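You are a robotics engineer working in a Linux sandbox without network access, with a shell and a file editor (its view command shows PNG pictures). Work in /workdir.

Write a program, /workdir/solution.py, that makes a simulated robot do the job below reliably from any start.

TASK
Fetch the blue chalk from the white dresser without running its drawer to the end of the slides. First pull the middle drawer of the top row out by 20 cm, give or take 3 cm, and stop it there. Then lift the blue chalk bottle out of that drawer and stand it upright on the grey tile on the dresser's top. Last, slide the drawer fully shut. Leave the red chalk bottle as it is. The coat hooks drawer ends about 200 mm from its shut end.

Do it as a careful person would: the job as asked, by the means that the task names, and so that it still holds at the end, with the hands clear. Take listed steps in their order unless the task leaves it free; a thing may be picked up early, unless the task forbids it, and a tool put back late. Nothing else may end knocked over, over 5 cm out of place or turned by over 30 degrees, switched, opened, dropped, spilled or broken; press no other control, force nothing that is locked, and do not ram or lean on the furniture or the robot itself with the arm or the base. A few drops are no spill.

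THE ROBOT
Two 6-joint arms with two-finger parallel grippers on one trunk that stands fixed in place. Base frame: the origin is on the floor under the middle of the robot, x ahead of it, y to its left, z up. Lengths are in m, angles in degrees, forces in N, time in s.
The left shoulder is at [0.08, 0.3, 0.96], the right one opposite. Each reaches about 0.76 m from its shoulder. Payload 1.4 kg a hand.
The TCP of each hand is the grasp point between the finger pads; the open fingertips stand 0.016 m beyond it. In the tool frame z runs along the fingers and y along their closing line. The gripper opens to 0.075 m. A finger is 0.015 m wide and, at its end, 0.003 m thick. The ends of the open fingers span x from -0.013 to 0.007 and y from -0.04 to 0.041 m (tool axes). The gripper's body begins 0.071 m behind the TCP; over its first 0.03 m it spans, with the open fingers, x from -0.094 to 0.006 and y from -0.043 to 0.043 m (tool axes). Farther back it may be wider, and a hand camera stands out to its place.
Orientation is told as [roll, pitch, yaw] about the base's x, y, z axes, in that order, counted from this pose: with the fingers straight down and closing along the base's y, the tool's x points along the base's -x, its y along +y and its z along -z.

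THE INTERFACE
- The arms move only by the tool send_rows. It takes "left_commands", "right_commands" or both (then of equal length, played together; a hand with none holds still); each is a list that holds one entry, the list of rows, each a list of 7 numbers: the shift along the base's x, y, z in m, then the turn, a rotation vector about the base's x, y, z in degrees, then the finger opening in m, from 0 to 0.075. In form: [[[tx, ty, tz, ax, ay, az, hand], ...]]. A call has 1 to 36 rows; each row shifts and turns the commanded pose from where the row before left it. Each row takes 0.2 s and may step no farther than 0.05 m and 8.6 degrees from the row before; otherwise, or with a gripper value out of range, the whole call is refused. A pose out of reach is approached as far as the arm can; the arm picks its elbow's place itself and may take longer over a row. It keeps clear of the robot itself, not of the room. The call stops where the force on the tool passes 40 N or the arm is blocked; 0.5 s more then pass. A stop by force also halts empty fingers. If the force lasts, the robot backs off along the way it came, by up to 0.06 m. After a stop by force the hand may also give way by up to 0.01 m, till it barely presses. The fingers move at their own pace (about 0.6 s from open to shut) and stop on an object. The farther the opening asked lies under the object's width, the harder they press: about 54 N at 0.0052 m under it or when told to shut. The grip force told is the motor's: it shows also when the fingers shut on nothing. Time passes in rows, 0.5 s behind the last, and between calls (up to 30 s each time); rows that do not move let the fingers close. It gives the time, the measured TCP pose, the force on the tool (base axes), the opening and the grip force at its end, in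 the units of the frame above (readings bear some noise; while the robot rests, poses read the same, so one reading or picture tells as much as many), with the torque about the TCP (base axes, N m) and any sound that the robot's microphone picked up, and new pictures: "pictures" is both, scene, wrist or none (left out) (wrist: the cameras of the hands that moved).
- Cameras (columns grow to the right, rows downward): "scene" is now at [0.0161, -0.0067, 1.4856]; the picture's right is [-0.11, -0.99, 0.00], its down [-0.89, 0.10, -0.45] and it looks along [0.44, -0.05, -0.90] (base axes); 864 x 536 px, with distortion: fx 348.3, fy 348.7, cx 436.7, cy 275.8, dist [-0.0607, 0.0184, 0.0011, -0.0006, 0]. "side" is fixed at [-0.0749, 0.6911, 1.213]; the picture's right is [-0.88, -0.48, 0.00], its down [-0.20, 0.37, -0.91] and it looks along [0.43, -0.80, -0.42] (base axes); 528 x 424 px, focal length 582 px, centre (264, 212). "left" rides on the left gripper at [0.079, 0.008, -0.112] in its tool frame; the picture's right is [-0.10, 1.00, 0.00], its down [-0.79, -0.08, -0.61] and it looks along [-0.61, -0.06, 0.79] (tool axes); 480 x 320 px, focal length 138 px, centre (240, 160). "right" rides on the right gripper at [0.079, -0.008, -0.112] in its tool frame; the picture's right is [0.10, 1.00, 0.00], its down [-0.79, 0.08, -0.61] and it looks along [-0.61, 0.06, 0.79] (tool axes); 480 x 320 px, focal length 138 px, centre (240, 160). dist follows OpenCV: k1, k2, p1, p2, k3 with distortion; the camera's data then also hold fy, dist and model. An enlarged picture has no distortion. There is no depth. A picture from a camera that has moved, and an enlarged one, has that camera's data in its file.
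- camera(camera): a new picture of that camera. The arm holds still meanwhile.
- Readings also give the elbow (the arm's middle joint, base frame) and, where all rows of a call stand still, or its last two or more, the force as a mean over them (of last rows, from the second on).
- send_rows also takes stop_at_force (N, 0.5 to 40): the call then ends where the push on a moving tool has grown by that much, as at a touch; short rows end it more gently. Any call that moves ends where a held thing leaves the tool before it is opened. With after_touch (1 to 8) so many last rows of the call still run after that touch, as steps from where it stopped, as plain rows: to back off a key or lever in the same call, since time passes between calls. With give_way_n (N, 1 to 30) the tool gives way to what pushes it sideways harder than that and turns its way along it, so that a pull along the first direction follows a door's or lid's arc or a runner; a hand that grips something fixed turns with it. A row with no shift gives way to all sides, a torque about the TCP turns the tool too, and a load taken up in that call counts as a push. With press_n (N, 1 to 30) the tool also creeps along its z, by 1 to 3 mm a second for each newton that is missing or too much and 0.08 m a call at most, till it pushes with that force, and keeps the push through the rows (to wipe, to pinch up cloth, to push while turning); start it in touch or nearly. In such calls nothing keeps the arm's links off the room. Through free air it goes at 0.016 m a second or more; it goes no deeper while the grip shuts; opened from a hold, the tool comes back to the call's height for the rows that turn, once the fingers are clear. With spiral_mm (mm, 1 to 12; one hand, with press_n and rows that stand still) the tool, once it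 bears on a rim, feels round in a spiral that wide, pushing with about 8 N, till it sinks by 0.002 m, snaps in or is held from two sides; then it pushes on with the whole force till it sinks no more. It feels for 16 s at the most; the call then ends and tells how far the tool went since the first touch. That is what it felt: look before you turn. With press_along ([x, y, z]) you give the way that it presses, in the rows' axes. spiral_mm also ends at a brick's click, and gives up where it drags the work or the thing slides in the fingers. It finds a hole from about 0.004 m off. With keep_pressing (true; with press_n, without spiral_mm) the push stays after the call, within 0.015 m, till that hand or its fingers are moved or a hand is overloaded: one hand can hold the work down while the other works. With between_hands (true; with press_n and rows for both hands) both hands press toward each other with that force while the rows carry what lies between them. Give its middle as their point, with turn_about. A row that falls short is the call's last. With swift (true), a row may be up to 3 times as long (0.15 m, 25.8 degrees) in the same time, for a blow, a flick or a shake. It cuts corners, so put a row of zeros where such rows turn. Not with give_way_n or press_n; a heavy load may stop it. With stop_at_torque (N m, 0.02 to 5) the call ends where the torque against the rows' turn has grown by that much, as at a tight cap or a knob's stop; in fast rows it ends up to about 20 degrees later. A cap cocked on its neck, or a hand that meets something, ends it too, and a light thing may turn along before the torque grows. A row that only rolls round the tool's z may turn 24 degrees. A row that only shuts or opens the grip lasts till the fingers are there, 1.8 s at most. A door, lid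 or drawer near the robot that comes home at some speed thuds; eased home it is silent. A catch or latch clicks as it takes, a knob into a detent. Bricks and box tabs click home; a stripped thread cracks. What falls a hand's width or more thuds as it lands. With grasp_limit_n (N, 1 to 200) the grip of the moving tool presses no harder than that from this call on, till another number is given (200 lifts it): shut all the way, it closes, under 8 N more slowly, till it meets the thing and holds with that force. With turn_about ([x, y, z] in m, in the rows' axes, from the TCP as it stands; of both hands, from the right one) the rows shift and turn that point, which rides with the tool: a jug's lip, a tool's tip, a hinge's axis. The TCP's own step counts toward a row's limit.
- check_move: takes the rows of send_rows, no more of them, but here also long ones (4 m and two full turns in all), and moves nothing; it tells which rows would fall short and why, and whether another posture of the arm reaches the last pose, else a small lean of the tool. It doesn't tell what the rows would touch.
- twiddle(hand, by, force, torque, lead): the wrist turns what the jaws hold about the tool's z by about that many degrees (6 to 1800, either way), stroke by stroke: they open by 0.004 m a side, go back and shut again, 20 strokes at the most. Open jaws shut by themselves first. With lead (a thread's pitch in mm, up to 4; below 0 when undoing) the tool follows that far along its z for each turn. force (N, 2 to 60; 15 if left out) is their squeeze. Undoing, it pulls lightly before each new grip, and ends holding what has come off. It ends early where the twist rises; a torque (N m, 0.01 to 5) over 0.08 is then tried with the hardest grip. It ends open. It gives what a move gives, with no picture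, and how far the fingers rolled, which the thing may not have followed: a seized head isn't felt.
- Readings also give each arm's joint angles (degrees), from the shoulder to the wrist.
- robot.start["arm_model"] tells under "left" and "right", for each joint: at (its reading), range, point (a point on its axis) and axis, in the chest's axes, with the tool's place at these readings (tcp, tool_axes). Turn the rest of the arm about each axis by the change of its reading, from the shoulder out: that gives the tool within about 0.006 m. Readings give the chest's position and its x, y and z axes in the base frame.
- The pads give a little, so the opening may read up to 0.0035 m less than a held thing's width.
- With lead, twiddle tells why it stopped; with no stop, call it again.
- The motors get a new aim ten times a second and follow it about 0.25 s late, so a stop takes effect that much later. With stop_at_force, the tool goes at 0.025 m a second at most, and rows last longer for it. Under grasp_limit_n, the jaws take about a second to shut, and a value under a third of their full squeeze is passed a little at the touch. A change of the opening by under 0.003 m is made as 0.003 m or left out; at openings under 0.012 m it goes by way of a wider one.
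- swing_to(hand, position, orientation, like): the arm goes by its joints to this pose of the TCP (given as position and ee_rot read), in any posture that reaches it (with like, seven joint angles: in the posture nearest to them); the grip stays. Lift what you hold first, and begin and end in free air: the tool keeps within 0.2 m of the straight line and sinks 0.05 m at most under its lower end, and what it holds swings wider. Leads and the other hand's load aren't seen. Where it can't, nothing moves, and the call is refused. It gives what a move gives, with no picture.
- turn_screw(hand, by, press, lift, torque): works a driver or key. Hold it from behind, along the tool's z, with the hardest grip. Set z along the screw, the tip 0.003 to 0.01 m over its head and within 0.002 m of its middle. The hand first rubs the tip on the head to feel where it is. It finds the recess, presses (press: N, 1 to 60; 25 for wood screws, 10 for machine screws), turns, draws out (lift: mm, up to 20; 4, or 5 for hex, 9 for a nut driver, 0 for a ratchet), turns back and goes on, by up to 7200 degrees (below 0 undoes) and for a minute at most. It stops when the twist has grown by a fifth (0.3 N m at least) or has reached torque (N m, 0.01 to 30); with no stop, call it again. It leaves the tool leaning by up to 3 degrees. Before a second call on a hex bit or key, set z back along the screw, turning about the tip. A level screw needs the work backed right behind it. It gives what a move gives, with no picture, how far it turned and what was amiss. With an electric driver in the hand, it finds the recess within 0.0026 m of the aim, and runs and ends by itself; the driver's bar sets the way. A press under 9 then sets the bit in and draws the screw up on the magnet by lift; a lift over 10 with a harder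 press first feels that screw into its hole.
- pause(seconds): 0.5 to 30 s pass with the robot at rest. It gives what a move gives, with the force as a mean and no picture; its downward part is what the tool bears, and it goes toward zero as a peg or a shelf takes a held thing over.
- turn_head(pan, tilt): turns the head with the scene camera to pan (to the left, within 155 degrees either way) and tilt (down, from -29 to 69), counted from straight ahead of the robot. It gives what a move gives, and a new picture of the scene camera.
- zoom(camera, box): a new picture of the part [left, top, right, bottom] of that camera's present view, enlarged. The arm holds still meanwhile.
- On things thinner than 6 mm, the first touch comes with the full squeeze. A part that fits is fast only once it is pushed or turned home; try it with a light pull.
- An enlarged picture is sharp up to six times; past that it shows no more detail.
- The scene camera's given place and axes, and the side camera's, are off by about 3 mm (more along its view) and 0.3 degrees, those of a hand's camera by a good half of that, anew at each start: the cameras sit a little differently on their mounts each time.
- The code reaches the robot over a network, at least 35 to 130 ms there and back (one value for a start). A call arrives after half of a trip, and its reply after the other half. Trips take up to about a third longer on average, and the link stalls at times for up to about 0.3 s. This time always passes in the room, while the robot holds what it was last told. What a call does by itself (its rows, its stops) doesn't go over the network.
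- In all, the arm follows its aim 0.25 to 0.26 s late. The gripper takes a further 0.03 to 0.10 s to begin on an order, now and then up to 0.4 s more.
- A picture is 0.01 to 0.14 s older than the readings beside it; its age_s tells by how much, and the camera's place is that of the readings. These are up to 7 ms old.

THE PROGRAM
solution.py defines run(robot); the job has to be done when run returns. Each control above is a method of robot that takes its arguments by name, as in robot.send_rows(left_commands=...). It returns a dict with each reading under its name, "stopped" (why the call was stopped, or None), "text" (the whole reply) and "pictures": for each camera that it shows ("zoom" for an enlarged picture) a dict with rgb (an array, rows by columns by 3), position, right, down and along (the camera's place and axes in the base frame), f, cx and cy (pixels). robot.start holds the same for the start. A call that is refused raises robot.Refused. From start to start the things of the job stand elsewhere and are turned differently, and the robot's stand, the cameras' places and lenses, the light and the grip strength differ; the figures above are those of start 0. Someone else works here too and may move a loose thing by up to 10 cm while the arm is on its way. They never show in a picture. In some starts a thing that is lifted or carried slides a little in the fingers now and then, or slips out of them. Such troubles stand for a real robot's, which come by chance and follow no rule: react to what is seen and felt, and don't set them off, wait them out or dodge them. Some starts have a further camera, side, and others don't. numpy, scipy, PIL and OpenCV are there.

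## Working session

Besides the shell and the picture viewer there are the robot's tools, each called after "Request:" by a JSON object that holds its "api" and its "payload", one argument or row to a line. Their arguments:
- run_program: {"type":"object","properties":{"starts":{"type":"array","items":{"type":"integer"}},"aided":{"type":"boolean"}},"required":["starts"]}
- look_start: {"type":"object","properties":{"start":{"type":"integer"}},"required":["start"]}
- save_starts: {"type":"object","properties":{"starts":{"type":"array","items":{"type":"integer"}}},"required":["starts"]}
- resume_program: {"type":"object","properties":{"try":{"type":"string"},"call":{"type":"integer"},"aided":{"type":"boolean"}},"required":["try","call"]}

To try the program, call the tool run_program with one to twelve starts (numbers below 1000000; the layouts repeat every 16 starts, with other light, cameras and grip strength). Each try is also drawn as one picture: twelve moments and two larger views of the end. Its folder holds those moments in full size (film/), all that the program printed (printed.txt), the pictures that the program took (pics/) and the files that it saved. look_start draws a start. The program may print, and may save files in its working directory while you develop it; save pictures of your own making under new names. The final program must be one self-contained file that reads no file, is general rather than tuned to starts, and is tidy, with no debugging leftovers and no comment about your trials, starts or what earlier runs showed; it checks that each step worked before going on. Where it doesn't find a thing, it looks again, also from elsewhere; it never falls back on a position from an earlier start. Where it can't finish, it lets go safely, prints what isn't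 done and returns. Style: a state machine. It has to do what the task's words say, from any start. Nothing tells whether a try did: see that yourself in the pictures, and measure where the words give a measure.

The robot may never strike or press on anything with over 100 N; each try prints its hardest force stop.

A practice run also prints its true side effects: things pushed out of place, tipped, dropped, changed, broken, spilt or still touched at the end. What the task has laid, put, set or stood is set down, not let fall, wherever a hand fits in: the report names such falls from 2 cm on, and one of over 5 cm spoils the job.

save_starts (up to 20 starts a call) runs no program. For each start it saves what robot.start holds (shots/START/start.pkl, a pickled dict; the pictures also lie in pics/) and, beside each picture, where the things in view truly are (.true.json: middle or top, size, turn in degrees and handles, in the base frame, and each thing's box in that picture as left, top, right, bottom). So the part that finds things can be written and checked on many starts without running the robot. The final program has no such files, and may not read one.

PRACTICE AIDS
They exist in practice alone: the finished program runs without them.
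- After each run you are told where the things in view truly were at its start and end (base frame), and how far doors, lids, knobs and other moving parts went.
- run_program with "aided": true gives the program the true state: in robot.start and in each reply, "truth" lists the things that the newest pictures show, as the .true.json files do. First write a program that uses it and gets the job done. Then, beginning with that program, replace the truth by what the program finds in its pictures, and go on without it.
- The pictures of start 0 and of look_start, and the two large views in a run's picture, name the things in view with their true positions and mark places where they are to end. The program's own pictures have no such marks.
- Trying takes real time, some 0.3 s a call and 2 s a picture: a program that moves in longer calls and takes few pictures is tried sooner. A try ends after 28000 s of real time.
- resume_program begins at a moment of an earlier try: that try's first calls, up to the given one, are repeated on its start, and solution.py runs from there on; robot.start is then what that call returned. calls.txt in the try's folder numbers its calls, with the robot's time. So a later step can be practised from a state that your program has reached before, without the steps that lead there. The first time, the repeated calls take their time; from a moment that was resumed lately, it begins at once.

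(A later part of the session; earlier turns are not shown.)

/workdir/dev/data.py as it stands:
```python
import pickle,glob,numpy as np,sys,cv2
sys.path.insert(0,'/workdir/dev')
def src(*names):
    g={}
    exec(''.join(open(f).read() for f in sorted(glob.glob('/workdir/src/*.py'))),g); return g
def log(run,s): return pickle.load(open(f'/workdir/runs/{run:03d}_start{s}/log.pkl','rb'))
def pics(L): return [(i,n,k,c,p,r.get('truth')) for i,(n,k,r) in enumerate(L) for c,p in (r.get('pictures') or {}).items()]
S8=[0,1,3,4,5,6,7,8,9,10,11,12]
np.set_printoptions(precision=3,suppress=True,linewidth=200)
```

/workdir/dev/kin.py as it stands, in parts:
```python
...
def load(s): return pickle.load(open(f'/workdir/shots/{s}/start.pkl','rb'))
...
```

```bash
cd /workdir && for s in 0 1; do echo == $s; cut -c1-170 runs/014_start$s/log.txt | grep -v "zoom {" | sed -e 's/array(//g' | awk '/^STATE (pull_open|set_down)/{f=1} /^  END|^TROUBLE/{if(f)print; f=0} f' | head -48; done
```

```text
== 0
STATE pull_open cpu1
  [20] t27.0 l n10 d[-60.   0.   0.] a[-2. -1. -2.] g0.000 -> [0.4271, 0.0615, 0.6993] [37.5, 0.0, -90.6] lag [-20.   1.  -2.] F [10.8, -3.3, -1.0] w 0.01 54.2  
  [22] t29.6 l n10 d[-60.   0.   0.] a[0. 0. 0.] g0.000 -> [0.3663, 0.0629, 0.7] [37.7, 0.3, -90.5] lag [-19.  -0.  -3.] F [9.0, -0.5, -0.7] w 0.01 54.3  
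  [24] t32.4 l n11 d[-60.   0.   0.] a[ 0. 18.  0.] g0.000 -> [0.3209, 0.065, 0.703] [24.8, 1.1, -90.0] lag [-34.  -2.  -6.] F [9.6, -0.1, -0.2] w 0.0098 54.6  
  [26] t35.0 l n10 d[-60.   0.   0.] a[-0. 10.  0.] g0.000 -> [0.2678, 0.0671, 0.7059] [17.1, 2.0, -89.8] lag [-41.  -4.  -9.] F [9.0, 1.6, -0.6] w 0.01 54.1  
  [28] t36.4 l n4 d[-14.   0.   0.] a[0. 2. 0.] g0.000 -> [0.2549, 0.0674, 0.7064] [15.7, 2.3, -89.7] lag [-42.  -5.  -9.] F [9.2, 2.0, 0.8] w 0.01 53.9  
  END pull_open opening 0.2068 bottle None held None hold H left [0.466 0.053 0.701] az-90 t-0 way29 None err [([-7.3,  0.6, -2. ]), [-1.1, -2.3, -0.1]))]
STATE set_down cpu6
  [72] t95.0 r n5 d[  1. -16.   2.] a[ 5.  0. -4.] g0.000 -> [0.5895, -0.0628, 0.993] [13.3, -56.4, 11.4] lag [ 7.  2. 31.] F [6.4, 2.7, -2.4] w 0.0503 31.8  
  [73] t96.4 r n4 d[-3. -1. 13.] a[ 0. -2. -0.] g0.000 -> [0.5869, -0.0643, 1.0048] [13.6, -58.2, 10.7] lag [ 7.  2. 32.] F [5.5, 3.3, -1.8] w 0.0503 31.4  
  [74] t98.2 r n6 d[ -1.   0. -21.] a[-0. -1.  0.] g0.000 -> [0.585, -0.0654, 0.9854] [13.9, -59.0, 10.5] lag [ 8.  4. 30.] F [1.6, 0.9, -2.1] w 0.0503 31.9  
  [75] t99.5 r n4 d[ 1.  1. -8.] a[-0.  0.  0.] g0.000 -> [0.5866, -0.0638, 0.9866] [13.6, -59.8, 11.1] lag [ 8.  3. 21.] F [1.8, 1.2, -0.7] w 0.0503 31.2  
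  [76] t100.9 r n4 d[ 0.  0. -5.] a[0. 0. 0.] g0.000 -> [0.5864, -0.0634, 0.9837] [13.7, -60.0, 11.0] lag [ 8.  3. 19.] F [1.9, 0.3, 0.3] w 0.0503 31.5  
  [77] t102.2 r n4 d[ 0.  0. -5.] a[0. 0. 0.] g0.000 -> [0.5855, -0.0639, 0.9789] [13.7, -60.1, 11.0] lag [ 9.  3. 19.] F [2.2, 0.3, -1.5] w 0.0503 31.4  
  [78] t103.6 r n4 d[ 0.  0. -5.] a[0. 0. 0.] g0.000 -> [0.5867, -0.065, 0.9772] [13.8, -60.4, 10.8] lag [ 7.  5. 15.] F [2.4, 1.9, 0.4] w 0.0503 31.8  
  [79] t104.9 r n4 d[ 0.  0. -5.] a[0. 0. 0.] g0.000 -> [0.5858, -0.0643, 0.973] [13.8, -60.4, 10.9] lag [ 8.  4. 15.] F [0.2, -0.6, -0.3] w 0.0503 32.4  
  [80] t106.3 r n4 d[ 0.  0. -5.] a[0. 0. 0.] g0.000 -> [0.5856, -0.0645, 0.9685] [13.9, -60.5, 10.8] lag [ 9.  4. 14.] F [0.5, 1.2, 0.7] w 0.0503 31.2  
  [81] t107.6 r n4 d[ 0.  0. -5.] a[0. 0. 0.] g0.000 -> [0.5869, -0.0633, 0.9684] [14.3, -61.4, 10.5] lag [7. 3. 9.] F [5.0, 1.6, 1.9] w 0.0503 31.8  
  [82] t109.0 r n4 d[ 0.  0. -5.] a[0. 0. 0.] g0.000 -> [0.5886, -0.0628, 0.9683] [14.5, -62.0, 10.3] lag [6. 2. 4.] F [0.2, 1.2, 1.8] w 0.0503 32.5  
  [83] t110.3 r n4 d[0. 0. 5.] a[0. 0. 0.] g0.000 -> [0.5884, -0.0625, 0.9686] [14.5, -62.0, 10.3] lag [6. 2. 9.] F [-0.8, -0.7, -1.3] w 0.0503 31.8  
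  ERR [([12.2, -2. , 19.5]), [ 2.6,  5.4, -6.5]))]
  [84] t111.3 r n1 d[0. 0. 0.] a[0. 0. 0.] g0.069 -> [0.5898, -0.062, 0.9706] [14.8, -62.6, 10.0] lag [4. 2. 7.] F [-0.4, -0.7, 0.2] w 0.0694 0.0  
  [85] t112.6 r n4 d[-7. -3.  4.] a[-0.  0. -0.] g0.069 -> [0.5879, -0.0629, 0.9733] [14.6, -62.9, 10.4] lag [-1. -1.  9.] F [4.1, 1.8, -0.2] w 0.0694 0.1  
  [86] t114.2 r n5 d[-15.  -7.   8.] a[ 0.  0. -0.] g0.069 -> [0.5735, -0.0696, 0.9852] [15.1, -63.2, 9.9] lag [-1. -1.  5.] F [4.6, 2.1, 0.5] w 0.0694 0.1  
  [87] t115.8 r n5 d[-15.  -6.   5.] a[-0.  1. -0.] g0.069 -> [0.5599, -0.0758, 0.9898] [14.6, -62.5, 10.2] lag [-2. -1.  5.] F [3.1, 1.5, -0.5] w 0.0694 0.1  
  [88] t117.3 r n5 d[-17.  -7.  11.] a[ 0. -0. -0.] g0.069 -> [0.5432, -0.0832, 1.0042] [14.9, -63.1, 10.0] lag [-3. -1.  1.] F [7.0, 2.3, 0.2] w 0.0694 0.0  
  [89] t119.5 r n8 d[ -98. -118.   -8.] a[  3.  18. -16.] g0.069 -> [0.4452, -0.1988, 0.9975] [19.8, -44.8, -10.2] lag [-3. -3.  0.] F [5.0, 1.9, 2.4] w 0.0694 0.2  
  [90] t122.4 r n12 d[-168. -213.  -12.] a[  7.  30. -33.] g0.069 -> [0.2733, -0.4142, 0.9839] [11.6, -14.9, -39.8] lag [ 1. -1.  2.] F [-0.9, 1.8, -1.4] w 0.0694 0.0  
  [91] t124.0 r n5 d[-26. -46.  -2.] a[ -4.   5. -10.] g0.069 -> [0.2488, -0.4594, 0.9835] [5.0, -13.6, -47.3] lag [-0. -1.  0.] F [-3.5, 3.5, -4.1] w 0.0694 0.1  
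  END set_down opening 0.207 bottle B[ 0.604  -0.0558  0.849 ][0. 0. 1.] held None hold None T[ 0.5952 -0.0596  0.849 ] err []
== 1
STATE pull_open cpu1
  [24] t34.0 l n10 d[-60.   0.   0.] a[ 3.  3. -4.] g0.000 -> [0.5349, 0.0382, 0.713] [40.6, -5.9, -89.3] lag [-34.   7.  -3.] F [16.3, -3.0, -4.3] w 0.0098 58.1  
  [26] t36.7 l n10 d[-60.   0.   0.] a[0. 0. 0.] g0.000 -> [0.4726, 0.0375, 0.7122] [39.8, -5.7, -88.8] lag [-32.   8.  -2.] F [16.6, -2.8, -5.7] w 0.0097 58.5  
  [28] t39.4 l n10 d[-60.   0.   0.] a[0. 0. 0.] g0.000 -> [0.4108, 0.0369, 0.7116] [39.2, -5.2, -88.2] lag [-30.   9.  -1.] F [15.8, -1.8, -5.9] w 0.0097 58.0  
  [30] t42.2 l n10 d[-60.   0.   0.] a[0. 0. 0.] g0.000 -> [0.3479, 0.0356, 0.7103] [38.7, -4.9, -87.8] lag [-27.  10.   0.] F [14.2, -1.3, -4.6] w 0.0097 58.2  
  [32] t43.5 l n3 d[-8.  0.  0.] a[0. 0. 0.] g0.000 -> [0.3404, 0.0355, 0.7105] [38.9, -4.8, -87.6] lag [-27.  10.  -0.] F [15.4, -1.6, -6.1] w 0.0098 58.5  
  END pull_open opening 0.2112 bottle None held None hold H left [0.561 0.046 0.701] az-90 t-0 way29 None err [([ 4.9, -6.9, 10.7]), [3. , 1.1, 4.8]))]
STATE set_down cpu6
  [70] t97.5 r n3 d[ 2.  3. -6.] a[ 2. -0. -1.] g0.000 -> [0.6635, -0.2095, 0.95] [7.7, -54.4, -2.2] lag [11.  1. 14.] F [-3.9, 0.2, -1.6] w 0.0494 32.0  
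  [71] t98.7 r n3 d[-1.  2. -5.] a[-0.  0.  0.] g0.000 -> [0.6628, -0.2087, 0.9436] [7.6, -54.1, -2.1] lag [11.  2. 16.] F [1.0, -0.1, 0.9] w 0.0494 32.1  
  [72] t100.6 r n6 d[ -0.   1. -21.] a[ 0. -0.  0.] g0.000 -> [0.6631, -0.208, 0.9258] [7.9, -54.0, -2.0] lag [10.  2. 13.] F [0.4, 0.0, 0.6] w 0.0494 32.3  
  [73] t102.0 r n4 d[-1.  0. -9.] a[-0. -0.  0.] g0.000 -> [0.6625, -0.2088, 0.9174] [7.9, -54.0, -2.0] lag [10.  3. 13.] F [0.2, 0.3, 0.2] w 0.0494 32.2  
  [74] t103.5 r n4 d[ 0.  0. -5.] a[0. 0. 0.] g0.000 -> [0.6625, -0.2084, 0.9135] [7.9, -54.1, -2.0] lag [10.  2. 12.] F [-0.4, -0.1, -0.7] w 0.0494 32.1  
  [75] t104.9 r n4 d[ 0.  0. -5.] a[0. 0. 0.] g0.000 -> [0.6618, -0.2086, 0.9058] [7.8, -53.8, -1.9] lag [11.  2. 14.] F [-0.8, -0.4, 0.1] w 0.0494 31.7  
  [76] t106.3 r n4 d[ 0.  0. -5.] a[0. 0. 0.] g0.000 -> [0.6636, -0.2082, 0.9056] [8.0, -54.6, -2.1] lag [9. 2. 9.] F [0.3, -0.1, 0.8] w 0.0494 31.8  
  [77] t107.7 r n4 d[ 0.  0. -5.] a[0. 0. 0.] g0.000 -> [0.6659, -0.2082, 0.9054] [8.3, -55.4, -2.3] lag [7. 2. 5.] F [-1.3, -0.3, 1.1] w 0.0494 31.8  
  [78] t109.2 r n4 d[0. 0. 5.] a[0. 0. 0.] g0.000 -> [0.6659, -0.2082, 0.9056] [8.3, -55.4, -2.3] lag [7. 2. 9.] F [-1.6, 0.2, -0.8] w 0.0494 31.1  
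  ERR [([-5.5,  4.4, -6.1]), [-1.1,  1.4, -6.3]))]
  [79] t110.2 r n1 d[0. 0. 0.] a[0. 0. 0.] g0.069 -> [0.6689, -0.2071, 0.909] [8.5, -56.4, -2.5] lag [4. 1. 6.] F [-2.0, 0.2, 0.5] w 0.0694 0.1  
  [80] t111.6 r n4 d[-8. -1.  5.] a[ 0. -0.  0.] g0.069 -> [0.6643, -0.2079, 0.9098] [8.6, -56.7, -2.6] lag [ 1.  0. 10.] F [6.4, 0.5, -1.5] w 0.0694 0.3  
  [81] t113.2 r n5 d[-13.  -2.  10.] a[-0.  0.  0.] g0.069 -> [0.6538, -0.2095, 0.9245] [8.9, -57.2, -2.8] lag [-2. -0.  5.] F [9.1, 1.6, 0.3] w 0.0694 0.1  
  [82] t114.8 r n5 d[-18.  -3.   4.] a[-0.  1.  0.] g0.069 -> [0.6355, -0.212, 0.9279] [8.6, -56.4, -2.5] lag [-2. -0.  5.] F [5.8, 0.2, 0.3] w 0.0694 0.0  
  [83] t116.5 r n5 d[-18.  -3.  11.] a[-0.  0. -0.] g0.069 -> [0.6174, -0.215, 0.9401] [8.6, -56.6, -2.6] lag [-2. -1.  4.] F [6.0, 0.9, -0.5] w 0.0694 0.0  
  [84] t118.6 r n7 d[-56. -33.   3.] a[ 2.  6. -6.] g0.069 -> [0.5622, -0.247, 0.9434] [11.1, -49.8, -9.7] lag [-2. -1.  4.] F [8.0, 1.2, -0.9] w 0.0694 0.1  
  [85] t121.9 r n13 d[-251. -166.    6.] a[ 11.  32. -30.] g0.069 -> [0.3088, -0.4139, 0.9517] [7.2, -16.1, -39.0] lag [ 1. -1.  1.] F [-2.6, 1.5, -3.0] w 0.0694 0.1  
  [86] t123.7 r n6 d[-70. -41.   0.] a[ -1.   8. -10.] g0.069 -> [0.2386, -0.4543, 0.9535] [1.1, -11.2, -46.7] lag [ 0. -2.  0.] F [-3.3, 3.3, -2.6] w 0.0694 0.0  
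  END set_down opening 0.2079 bottle B[ 0.6646 -0.2044  0.84  ][0. 0. 1.] held None hold None T[ 0.7292 -0.0317  0.849 ] err []
STATE set_down cpu9
  [110] t152.4 r n5 d[-3. -2.  5.] a[ 3.  1. -3.] g0.000 -> [0.7308, -0.0356, 0.9527] [6.9, -66.5, 12.5] lag [ 2. -1. 23.] F [-5.4, -2.1, -4.6] w 0.0493 33.9  
  [111] t154.1 r n5 d[ 1. -1. 23.] a[ 2. -2. -0.] g0.000 -> [0.7343, -0.0349, 0.982] [10.2, -69.8, 8.8] lag [-1. -2. 16.] F [6.8, 2.7, -2.4] w 0.0493 34.0  
  [112] t155.3 r n3 d[-2. -1. -6.] a[-0.  1.  0.] g0.000 -> [0.7317, -0.0363, 0.9873] [11.5, -69.4, 7.7] lag [ 0. -2.  5.] F [-7.7, -2.8, -3.5] w 0.0493 34.4  
  [113] t156.7 r n4 d[  1.   1. -12.] a[-0.  1.  0.] g0.000 -> [0.7326, -0.0348, 0.9812] [11.6, -69.1, 8.0] lag [ 0. -3. -1.] F [-6.1, -2.3, -1.7] w 0.0493 34.5  
  [114] t159.0 r n7 d[  9.   3. -28.] a[-0.  0. -0.] g0.000 -> [0.7399, -0.0322, 0.9563] [11.3, -69.0, 8.3] lag [ 2. -2. -4.] F [2.1, 0.9, -2.8] w 0.0493 34.3  
  [115] t160.5 r n4 d[ 2.  0. -9.] a[-0.  0. -0.] g0.000 -> [0.7417, -0.0328, 0.9474] [11.1, -68.7, 8.4] lag [ 2. -2. -3.] F [1.1, 0.6, -3.5] w 0.0493 34.7  
  [116] t161.9 r n4 d[ 0.  0. -5.] a[0. 0. 0.] g0.000 -> [0.7439, -0.0305, 0.9486] [11.7, -69.8, 7.9] lag [ -0.  -4. -10.] F [2.6, 1.1, -0.8] w 0.0493 34.6  
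  [117] t163.4 r n4 d[ 0.  0. -5.] a[0. 0. 0.] g0.000 -> [0.7456, -0.0295, 0.9476] [12.1, -70.4, 7.6] lag [ -2.  -5. -14.] F [-3.4, -2.0, -0.8] w 0.0493 34.5  
  [118] t164.8 r n4 d[0. 0. 5.] a[0. 0. 0.] g0.000 -> [0.7447, -0.0303, 0.9475] [11.8, -70.0, 7.8] lag [-1. -4. -8.] F [-2.5, -0.3, -1.9] w 0.0493 34.3  
  ERR [([ 1.7,  4.6, -9.1]), [-1.7, -2.9, -4.6]))]
  [119] t165.8 r n1 d[0. 0. 0.] a[0. 0. 0.] g0.069 -> [0.7468, -0.029, 0.9499] [12.2, -71.1, 7.6] lag [ -3.  -5. -11.] F [3.9, 1.6, -1.2] w 0.0693 0.1  
  [120] t167.3 r n4 d[-7. -3.  4.] a[-0.  0. -0.] g0.069 -> [0.7416, -0.0315, 0.96] [12.7, -71.9, 6.9] lag [ -5.  -6. -16.] F [3.1, 0.5, -2.4] w 0.0693 0.0  
  [121] t168.8 r n4 d[-12.  -4.   1.] a[-0.  1.  0.] g0.069 -> [0.731, -0.0374, 0.9597] [12.1, -71.0, 7.5] lag [ -6.  -4. -16.] F [10.4, 3.8, 0.4] w 0.0693 0.1  
  [122] t170.4 r n5 d[-16.  -4.  10.] a[ 0. -0.  0.] g0.069 -> [0.7154, -0.0433, 0.9704] [12.2, -71.0, 7.5] lag [ -6.  -2. -17.] F [10.5, 3.7, 0.0] w 0.0693 0.0  
  [123] t172.0 r n5 d[-17.  -5.   9.] a[ 0. -0.  0.] g0.069 -> [0.6996, -0.0467, 0.9805] [12.6, -71.0, 7.4] lag [ -7.  -4. -17.] F [12.2, 4.5, 0.7] w 0.0693 0.0  
  [124] t174.1 r n7 d[-90. -81.  -3.] a[  1.  13. -11.] g0.069 -> [0.6122, -0.1238, 0.9853] [15.9, -58.8, -6.0] lag [-10.  -8. -26.] F [5.0, 2.3, -1.0] w 0.0693 0.0  
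  [125] t175.8 r n5 d[10.  8. 26.] a[ 0. -5.  0.] g0.069 -> [0.6161, -0.1203, 0.9976] [16.6, -61.2, -6.8] lag [ -4.  -3. -12.] F [0.9, -1.0, -2.0] w 0.0693 0.0  
TROUBLE set_down the right hand is held back
```

```bash
cd /workdir/dev && cat ov.py; cat p7.py; python3 - <<'EOF'
import json,glob
for s in range(16):
    f=glob.glob(f'/workdir/shots/{s}/pics/*scene.true.json')[0]
    T=json.load(open(f)); T=T if isinstance(T,list) else T.get('things',T)
    d=[t for t in T if t['name']=='coat hooks drawer']; tl=[t for t in T if t['name']=='floor tile']
    print(s,d and d[0].get('centre'),tl and tl[0].get('centre'))
EOF
```

```text
# overlay of bottle fits: ov.py run start [cols]
from data import *
g=src(); globals().update(g)
def tiles(run,s,only=None):
    L=log(run,s); F=pickle.load(open(f'/workdir/runs/{run:03d}_start{s}/fits.pkl','rb')); out=[]
    for i,name,pos,axes,bs in F:
        if name not in('bottle_near','match_bottle','find_bottle') or (only and i not in only): continue
        pic=list(L[i][2]['pictures'].values())[0]; v=View(pic); v.position,v.axes=pos,axes
        im=np.ascontiguousarray(pic['rgb'][:,:,::-1]); im=np.clip(255*(im/255.)**.7,0,255).astype(np.uint8)
        for p in v.chalk_blue(): cv2.polylines(im,[p],True,(0,255,255),1)
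        for b,c in zip(bs,((0,0,255),(0,255,0))):
            if b is not None:
                cv2.polylines(im,[cv2.convexHull(v.pixels(Bottle(*b).body()).round().astype(np.int32))],True,c,1)
        im=cv2.resize(im,(480,320),interpolation=cv2.INTER_AREA); cv2.putText(im,f'{s}:{i}',(3,14),0,.5,(255,255,255),1); out.append(im)
    return out
def sheet(out,cols=4,name='dev/a.png'):
    while len(out)%cols: out.append(0*out[0])
    cv2.imwrite('/workdir/'+name,np.vstack([np.hstack(out[i:i+cols]) for i in range(0,len(out),cols)]))
if __name__=='__main__':
    sheet(tiles(int(sys.argv[1]),int(sys.argv[2]),[int(x) for x in sys.argv[3:]]))
from data import *; import kin,time
g=src(); globals().update(g)
class R: pass
def desc(c,h,room):
    sl,gp=c.margins(h.p[None],h.axes[None]); z=h.axes[:,2]; y=h.axes[:,1]
    return f"{h.hand[0]} at{room.local(h.p).round(3)} az{(np.degrees(np.arctan2(y[1],y[0]))+90)%360-180:.0f} t{np.degrees(np.arctan2(-h.axes[2,0],-z[2])):.0f} way{np.degrees(np.arccos(h.way[2])):.0f} sl{sl[0]:.0f} gap{gp[0]*1000:.0f}"
def rt(c,a,b):
    t=time.time(); p=c.route(a,b)
    if p is None: return 'NONE'
    return f"[{path_run(p.p,p.axes)[-1]:.2f}m g{p.gap.min()*1000:.0f} s{c.margins(p.p,p.axes)[0].min():.0f} {time.time()-t:.1f}s]"
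def play(b,room,bo):
    t=time.time(); pl=Planner(b.arms,room); print('  plan time',round(time.time()-t,1))
    def park(h):
        s=1 if h=='left' else -1
        az=np.clip(s*(room.yaw+s*40),25,100)*s
        return b.arms[h].base+level(az)*0.24, level_jaws(az,10.)
    for k in range(4):
        gs=pl.grasps(bo)
        if not gs: print('none'); break
        h=gs[0]; held=bo.in_tool(h.p,h.axes); st=pl.places(h.hand,held)[0]; arm=b.arms[h.hand]
        r1=rt(Checker(arm,room,AROUND_BOTTLE,bo.spheres()),park(h.hand),(h.p+h.way*STANDOFF,h.axes))
        r2=rt(Checker(arm,room,.051,(),held.spheres()),(h.p+UP*.015,h.axes),(st.p+UP*HOVER,st.axes))
        bo=held.in_base(st.p,st.axes); m=room.tile.margin(bo.foot)
        r3=rt(Checker(arm,room,AROUND_BOTTLE,bo.spheres()),(st.p+st.way*STANDOFF,st.axes),park(h.hand))
        print('   ',r1,desc(pl.checkers[h.hand],h,room),r2,desc(pl.checkers[h.hand],st,room),r3,f'margin {m:.3f}')
        if m>0 and bo.foot[2]>.8: break
if __name__=='__main__':
  for s in S8:
    L=log(8,s); P=pics(L)[-8:]; r=R(); r.start=L[0][2]; b=Body(r); b.reading=L[P[5][0]][2]
    v=View(P[5][4]); room=find_dresser(View(P[0][4])); room.opening=.2
    room.tile=survey_top(v,room,np.vstack([b.spheres(h) for h in HANDS])+[0,0,0,.02])
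    bo=find_bottle(View(P[7][4]),room,FLOOR_Z)
    o=.203 if room.origin[0]<.48 and room.yaw<10 else .212
    bo.foot-=room.inward*(o-.2); room.opening=o
    print(s); play(b,room,bo)
0 [0.647, 0.05, 0.645] [0.595, -0.063, 0.844]
1 [0.747, 0.05, 0.645] [0.733, -0.029, 0.844]
2 [0.697, 0.0, 0.645] [0.658, 0.041, 0.844]
3 [0.647, 0.05, 0.645] [0.785, -0.009, 0.844]
4 [0.697, 0.05, 0.645] [0.693, 0.251, 0.844]
5 [0.697, 0.0, 0.645] [0.715, -0.122, 0.844]
6 [0.647, -0.05, 0.645] [0.74, 0.024, 0.844]
7 [0.747, -0.05, 0.645] [0.683, 0.035, 0.844]
8 [0.697, 0.0, 0.645] [0.63, 0.049, 0.844]
9 [0.697, 0.0, 0.645] [0.766, 0.02, 0.844]
10 [0.563, 0.493, 0.645] [0.654, 0.531, 0.844]
11 [0.747, -0.05, 0.645] [0.661, 0.132, 0.844]
12 [0.747, 0.05, 0.645] [0.655, 0.222, 0.844]
13 [0.647, -0.05, 0.645] [0.62, -0.051, 0.844]
14 [0.747, -0.05, 0.645] [0.751, -0.083, 0.844]
15 [0.647, 0.0, 0.645] [0.741, -0.009, 0.844]
```

```bash
cd /workdir && cut -c1-260 runs/014_start1/log.txt | grep -v "zoom {" | sed -e 's/array(//g' | awk '/\[10[0-9]\]/{f=1} f' | grep -v "^  SEE\|^  ERR\|^  END" | awk 'NR<=14 || (NR>=26 && NR<=46)'; cd dev; python3 - <<'EOF'
from data import *
L=log(14,1)
for i in range(104,132):
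    n,k,r=L[i]
    if n=='send_rows': print(i,r['right_joint angles'],r['right_ft_torque'])
EOF
```

```text
  [100] t139.8 r n3 d[ 1. -3. -1.] a[-0.  1. -1.] g0.069 -> [0.6413, -0.2021, 0.9274] [-1.0, -71.0, 8.8] lag [ 2. -0. -4.] F [-3.9, -0.1, 0.9] w 0.0694 0.1  
  [101] t141.2 r n4 d[30.  2. -3.] a[-0.  0. -1.] g0.069 -> [0.6725, -0.1991, 0.9248] [-1.3, -70.9, 8.4] lag [ 1. -1. -5.] F [-10.1, -1.5, 1.2] w 0.0694 0.1  
  [102] t143.2 r n1 d[0. 0. 0.] a[0. 0. 0.] g0.000 -> [0.6731, -0.1997, 0.9256] [-1.5, -70.7, 8.3] lag [ 0. -0. -6.] F [-5.0, 0.4, 0.5] w 0.0493 34.1  
STATE carry cpu9
  [104] t145.1 r n5 d[-0.  0. 12.] a[-0.  0. -0.] g0.000 -> [0.673, -0.1996, 0.9264] [-1.5, -70.3, 8.3] lag [ 0. -0.  6.] F [-0.4, -0.2, -2.8] w 0.0493 34.0  
  [105] t147.5 r n9 d[10. 27. 39.] a[ 0. -0.  2.] g0.000 -> [0.6733, -0.1782, 0.9456] [-1.7, -66.0, 10.6] lag [10.  5. 26.] F [1.8, -0.7, -2.5] w 0.0493 34.5  
  [106] t149.7 r n8 d[ 61. 148.  28.] a[ 1. -3. 13.] g0.000 -> [0.7357, -0.0341, 0.971] [0.3, -69.2, 20.8] lag [ 9.  9. 28.] F [-6.4, -2.0, -1.8] w 0.0493 34.1  ['right hand out of reach, approached as far as the arm can: row 8 (row 8: the arm is stretched; sh
STATE line_up cpu9
  [108] camera {'camera': 'scene'}
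STATE set_down cpu9
  [110] t152.4 r n5 d[-3. -2.  5.] a[ 3.  1. -3.] g0.000 -> [0.7308, -0.0356, 0.9527] [6.9, -66.5, 12.5] lag [ 2. -1. 23.] F [-5.4, -2.1, -4.6] w 0.0493 33.9  
  [111] t154.1 r n5 d[ 1. -1. 23.] a[ 2. -2. -0.] g0.000 -> [0.7343, -0.0349, 0.982] [10.2, -69.8, 8.8] lag [-1. -2. 16.] F [6.8, 2.7, -2.4] w 0.0493 34.0  
  [112] t155.3 r n3 d[-2. -1. -6.] a[-0.  1.  0.] g0.000 -> [0.7317, -0.0363, 0.9873] [11.5, -69.4, 7.7] lag [ 0. -2.  5.] F [-7.7, -2.8, -3.5] w 0.0493 34.4  
  [113] t156.7 r n4 d[  1.   1. -12.] a[-0.  1.  0.] g0.000 -> [0.7326, -0.0348, 0.9812] [11.6, -69.1, 8.0] lag [ 0. -3. -1.] F [-6.1, -2.3, -1.7] w 0.0493 34.5  
  [125] t175.8 r n5 d[10.  8. 26.] a[ 0. -5.  0.] g0.069 -> [0.6161, -0.1203, 0.9976] [16.6, -61.2, -6.8] lag [ -4.  -3. -12.] F [0.9, -1.0, -2.0] w 0.0693 0.0  
TROUBLE set_down the right hand is held back
STATE recover cpu9
  [126] t178.8 r n12 d[-219. -203.  -25.] a[  5.  35. -26.] g0.069 -> [0.4014, -0.3208, 0.99] [9.5, -29.4, -29.0] lag [ -8.  -6. -29.] F [3.5, 0.7, 1.9] w 0.0693 0.0  
  [127] t180.6 r n6 d[ 8.  6. 29.] a[-2. -5. -1.] g0.069 -> [0.4065, -0.3165, 1.0147] [9.9, -33.4, -29.4] lag [ -5.  -4. -25.] F [4.6, -1.2, 2.1] w 0.0693 0.1  
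TROUBLE recover the right hand is held back
STATE recover cpu9
  [128] t183.3 r n10 d[-159. -144.  -62.] a[  7.  28. -18.] g0.069 -> [0.2511, -0.4604, 0.9594] [-0.9, -8.2, -44.0] lag [ -8.  -5. -31.] F [1.4, -0.7, 1.9] w 0.0693 0.0  
  [129] t185.1 r n6 d[ 8.  5. 31.] a[-4. -4.  0.] g0.069 -> [0.2567, -0.4552, 0.982] [-0.7, -11.9, -43.4] lag [ -6.  -5. -23.] F [-0.8, -0.2, -1.8] w 0.0693 0.0  
TROUBLE recover the right hand is held back
STATE recover cpu10
STATE check_drawer cpu10
  [130] camera {'camera': 'scene'}
STATE survey cpu10
  [132] camera {'camera': 'scene'}
STATE grip_handle cpu10
  [134] t189.2 l n10 d[  68. -163.  -86.] a[ 15. -10. -52.] g0.030 -> [0.3165, 0.2983, 0.8933] [9.0, -23.2, -9.3] lag [-3.  1. -3.] F [1.2, 1.5, 3.0] w 0.0298 0.1  
  [135] t191.8 l n10 d[   1. -166.  -88.] a[ 35.   3. -49.] g0.030 -> [0.3133, 0.1348, 0.8029] [34.7, 0.3, -65.5] lag [ 2. -1. -1.] F [-1.3, 1.1, 1.9] w 0.0298 0.1  
  [136] t193.2 l n4 d[  5. -40. -20.] a[ -0.  -0. -11.] g0.030 -> [0.3201, 0.0966, 0.7836] [35.7, 0.3, -76.0] lag [ 1. -3. -1.] F [-1.3, 3.6, 1.5] w 0.0298 0.2  
  [138] t195.1 l n5 d[ -5. -11.   6.] a[-5. -1.  2.] g0.030 -> [0.316, 0.0847, 0.7852] [35.3, -4.0, -74.4] lag [ 0. -2.  3.] F [0.9, -1.4, -1.0] w 0.0298 0.0  
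  [139] t196.5 l n4 d[  4. -47. -24.] a[ -0.  -2. -13.] g0.030 -> [0.3205, 0.0382, 0.7662] [37.1, -5.9, -87.5] lag [-0. -3. -1.] F [-1.4, 3.7, 2.2] w 0.0298 0.1  
104 [10.1, 39.0, 0.0, 92.1, -21.4, 93.2, 0.6] [0.05, -0.19, 0.0]
105 [12.0, 38.8, 0.0, 84.0, -8.8, 93.0, 0.6] [-0.01, -0.01, 0.01]
106 [21.6, 72.1, 0.0, 18.7, 20.0, 90.5, 0.3] [0.01, -0.04, -0.06]
110 [21.6, 70.6, 0.0, 24.0, 18.8, 91.5, 3.6] [0.01, -0.07, 0.06]
111 [21.6, 68.7, 0.0, 23.9, 17.3, 91.8, 4.4] [-0.07, 0.02, 0.02]
112 [21.5, 67.7, 0.0, 24.3, 18.2, 91.3, 4.8] [-0.03, -0.02, -0.04]
113 [21.5, 68.8, 0.0, 23.3, 18.4, 91.0, 4.8] [0.01, 0.0, -0.03]
114 [21.4, 74.3, 0.0, 17.8, 18.4, 91.0, 4.7] [0.01, 0.11, -0.01]
115 [21.3, 75.6, 0.0, 17.1, 18.2, 91.0, 4.7] [0.0, 0.06, -0.04]
116 [21.5, 75.4, 0.0, 18.3, 16.0, 91.0, 4.6] [-0.02, 0.14, -0.01]
117 [21.5, 75.4, 0.0, 19.0, 14.8, 91.1, 4.6] [0.05, -0.09, 0.02]
118 [21.5, 75.5, 0.0, 18.3, 15.7, 91.0, 4.6] [0.06, -0.12, -0.02]
119 [21.5, 74.9, 0.0, 20.0, 13.5, 91.0, 4.5] [-0.07, 0.1, -0.02]
120 [21.5, 68.3, 0.0, 31.6, 7.8, 91.2, 4.5] [0.01, -0.09, 0.03]
121 [21.3, 62.7, 0.0, 41.8, 4.1, 91.0, 4.5] [0.02, 0.1, 0.02]
122 [21.3, 55.9, 0.0, 52.2, 0.5, 90.9, 4.5] [-0.02, 0.1, 0.02]
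123 [21.5, 50.4, 0.0, 60.1, -2.0, 90.7, 4.5] [-0.12, 0.1, -0.04]
124 [18.2, 28.4, 0.0, 86.7, 4.9, 94.9, 12.3] [-0.02, -0.12, 0.04]
125 [18.7, 27.9, 0.0, 86.5, 3.3, 96.0, 12.1] [0.0, 0.05, 0.04]
126 [-4.8, -3.8, 0.0, 108.8, 44.4, 92.8, 21.0] [-0.02, -0.02, -0.06]
127 [-3.0, -5.9, 0.0, 106.5, 45.1, 95.0, 21.9] [0.04, 0.08, 0.07]
128 [-39.7, -2.8, 0.0, 111.1, 63.6, 91.5, 4.3] [0.01, -0.04, -0.06]
129 [-38.0, -6.1, 0.0, 109.0, 65.2, 91.8, 5.4] [0.02, -0.09, 0.01]
```

```bash
cd /workdir && grep -h -o "\[[0-9]*\] t[0-9.]* .*\['.*" runs/014_start*/log.txt | sed -e 's/ d\[.*w 0/ /' | cut -c1-600; grep -h check_move runs/014_start3/log.txt | cut -c1-600; sed -n '/\[18[5-9]\]/,/\[195\]/p' runs/014_start3/log.txt | grep "^  \[" | cut -c1-170; cd dev; python3 ov.py 14 3 93 102 104 134 139 141 147 149
```

```text
[116] t160.1 l n4 .01 53.7  ['heard: thud']
[106] t149.7 r n8 .0493 34.1  ['right hand out of reach, approached as far as the arm can: row 8 (row 8: the arm is stretched; short by 0.004 m and 0.0 degrees)']
[232] t311.0 l n4 .0095 54.1  ['heard: thud']
  [27] check_move left hand would fall short: row 2, 3, 4 (row 2: the arm would meet the robot's body; short by 0.006 m and 0.0 degrees; no clear posture reaches the last pose from here; it does with the tool turned by [0.0, 30.0, 0.0] degrees about the base axes)
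  [57] check_move left hand would fall short: row 1, 2, 3 (row 1: the arm would meet the robot's body; short by 0.004 m and 0.0 degrees; no clear posture reaches the last pose from here; it does with the tool turned by [0.0, 30.0, 0.0] degrees about the base axes)
  [185] zoom {'camera': 'scene', 'box': [402, 52, 566, 154]}
  [186] t245.9 l n4 d[  2.  -3. -14.] a[0. 0. 0.] g0.000 -> [0.7347, -0.0035, 1.0239] [84.9, -88.1, -112.4] lag [ 4. -4. 30.] F [-6.6, 3.4, -1.4] w 0.0491 31.1  
  [187] t247.1 l n3 d[ 0. -1.  5.] a[-0. -1. -0.] g0.000 -> [0.7352, -0.0037, 1.0251] [96.6, -87.8, -124.2] lag [ 4. -4. 34.] F [-8.3, 3.8, -3.2] w 0.0491 31.5  
  [188] t248.2 l n3 d[-0. -0.  4.] a[-0. -0.  0.] g0.000 -> [0.7352, -0.0043, 1.0275] [110.3, -87.7, -138.0] lag [ 3. -4. 36.] F [-7.0, 4.1, -3.0] w 0.0491 31.3  
  [189] t250.0 l n6 d[  4.  -2. -20.] a[ 0. -0.  0.] g0.000 -> [0.7396, -0.0051, 1.009] [112.2, -87.7, -139.4] lag [ 3. -4. 34.] F [-8.3, 4.1, -1.9] w 0.0491 31.1  
  [190] t251.4 l n4 d[-0. -1. -8.] a[ 0.  0. -0.] g0.000 -> [0.7403, -0.0063, 1.0042] [116.4, -87.5, -143.9] lag [ 2. -4. 31.] F [-9.4, 3.7, -1.0] w 0.0491 31.0  
  [191] t252.7 l n4 d[ 0.  0. -5.] a[0. 0. 0.] g0.000 -> [0.7405, -0.007, 1.005] [128.6, -87.0, -156.1] lag [ 2. -3. 25.] F [0.8, -0.4, 0.5] w 0.0491 31.1  
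  [192] t254.1 l n4 d[ 0.  0. -5.] a[0. 0. 0.] g0.000 -> [0.7401, -0.007, 0.9969] [125.4, -87.2, -152.9] lag [ 2. -3. 28.] F [1.3, -1.1, -0.4] w 0.0491 32.2  
  [193] t255.4 l n4 d[ 0.  0. -5.] a[0. 0. 0.] g0.000 -> [0.7398, -0.0073, 0.9956] [129.0, -87.0, -156.5] lag [ 3. -3. 24.] F [2.3, 0.1, -0.2] w 0.0491 31.2  
  [194] t256.8 l n4 d[ 0.  0. -5.] a[0. 0. 0.] g0.000 -> [0.7398, -0.0071, 0.9956] [139.2, -86.4, -166.6] lag [ 3. -3. 19.] F [1.0, -0.1, -0.4] w 0.0491 31.5  
  [195] t258.2 l n4 d[0. 0. 5.] a[0. 0. 0.] g0.000 -> [0.74, -0.0065, 0.9956] [139.1, -86.4, -166.5] lag [ 3. -4. 24.] F [-4.2, 1.6, -1.5] w 0.0491 31.0  
```

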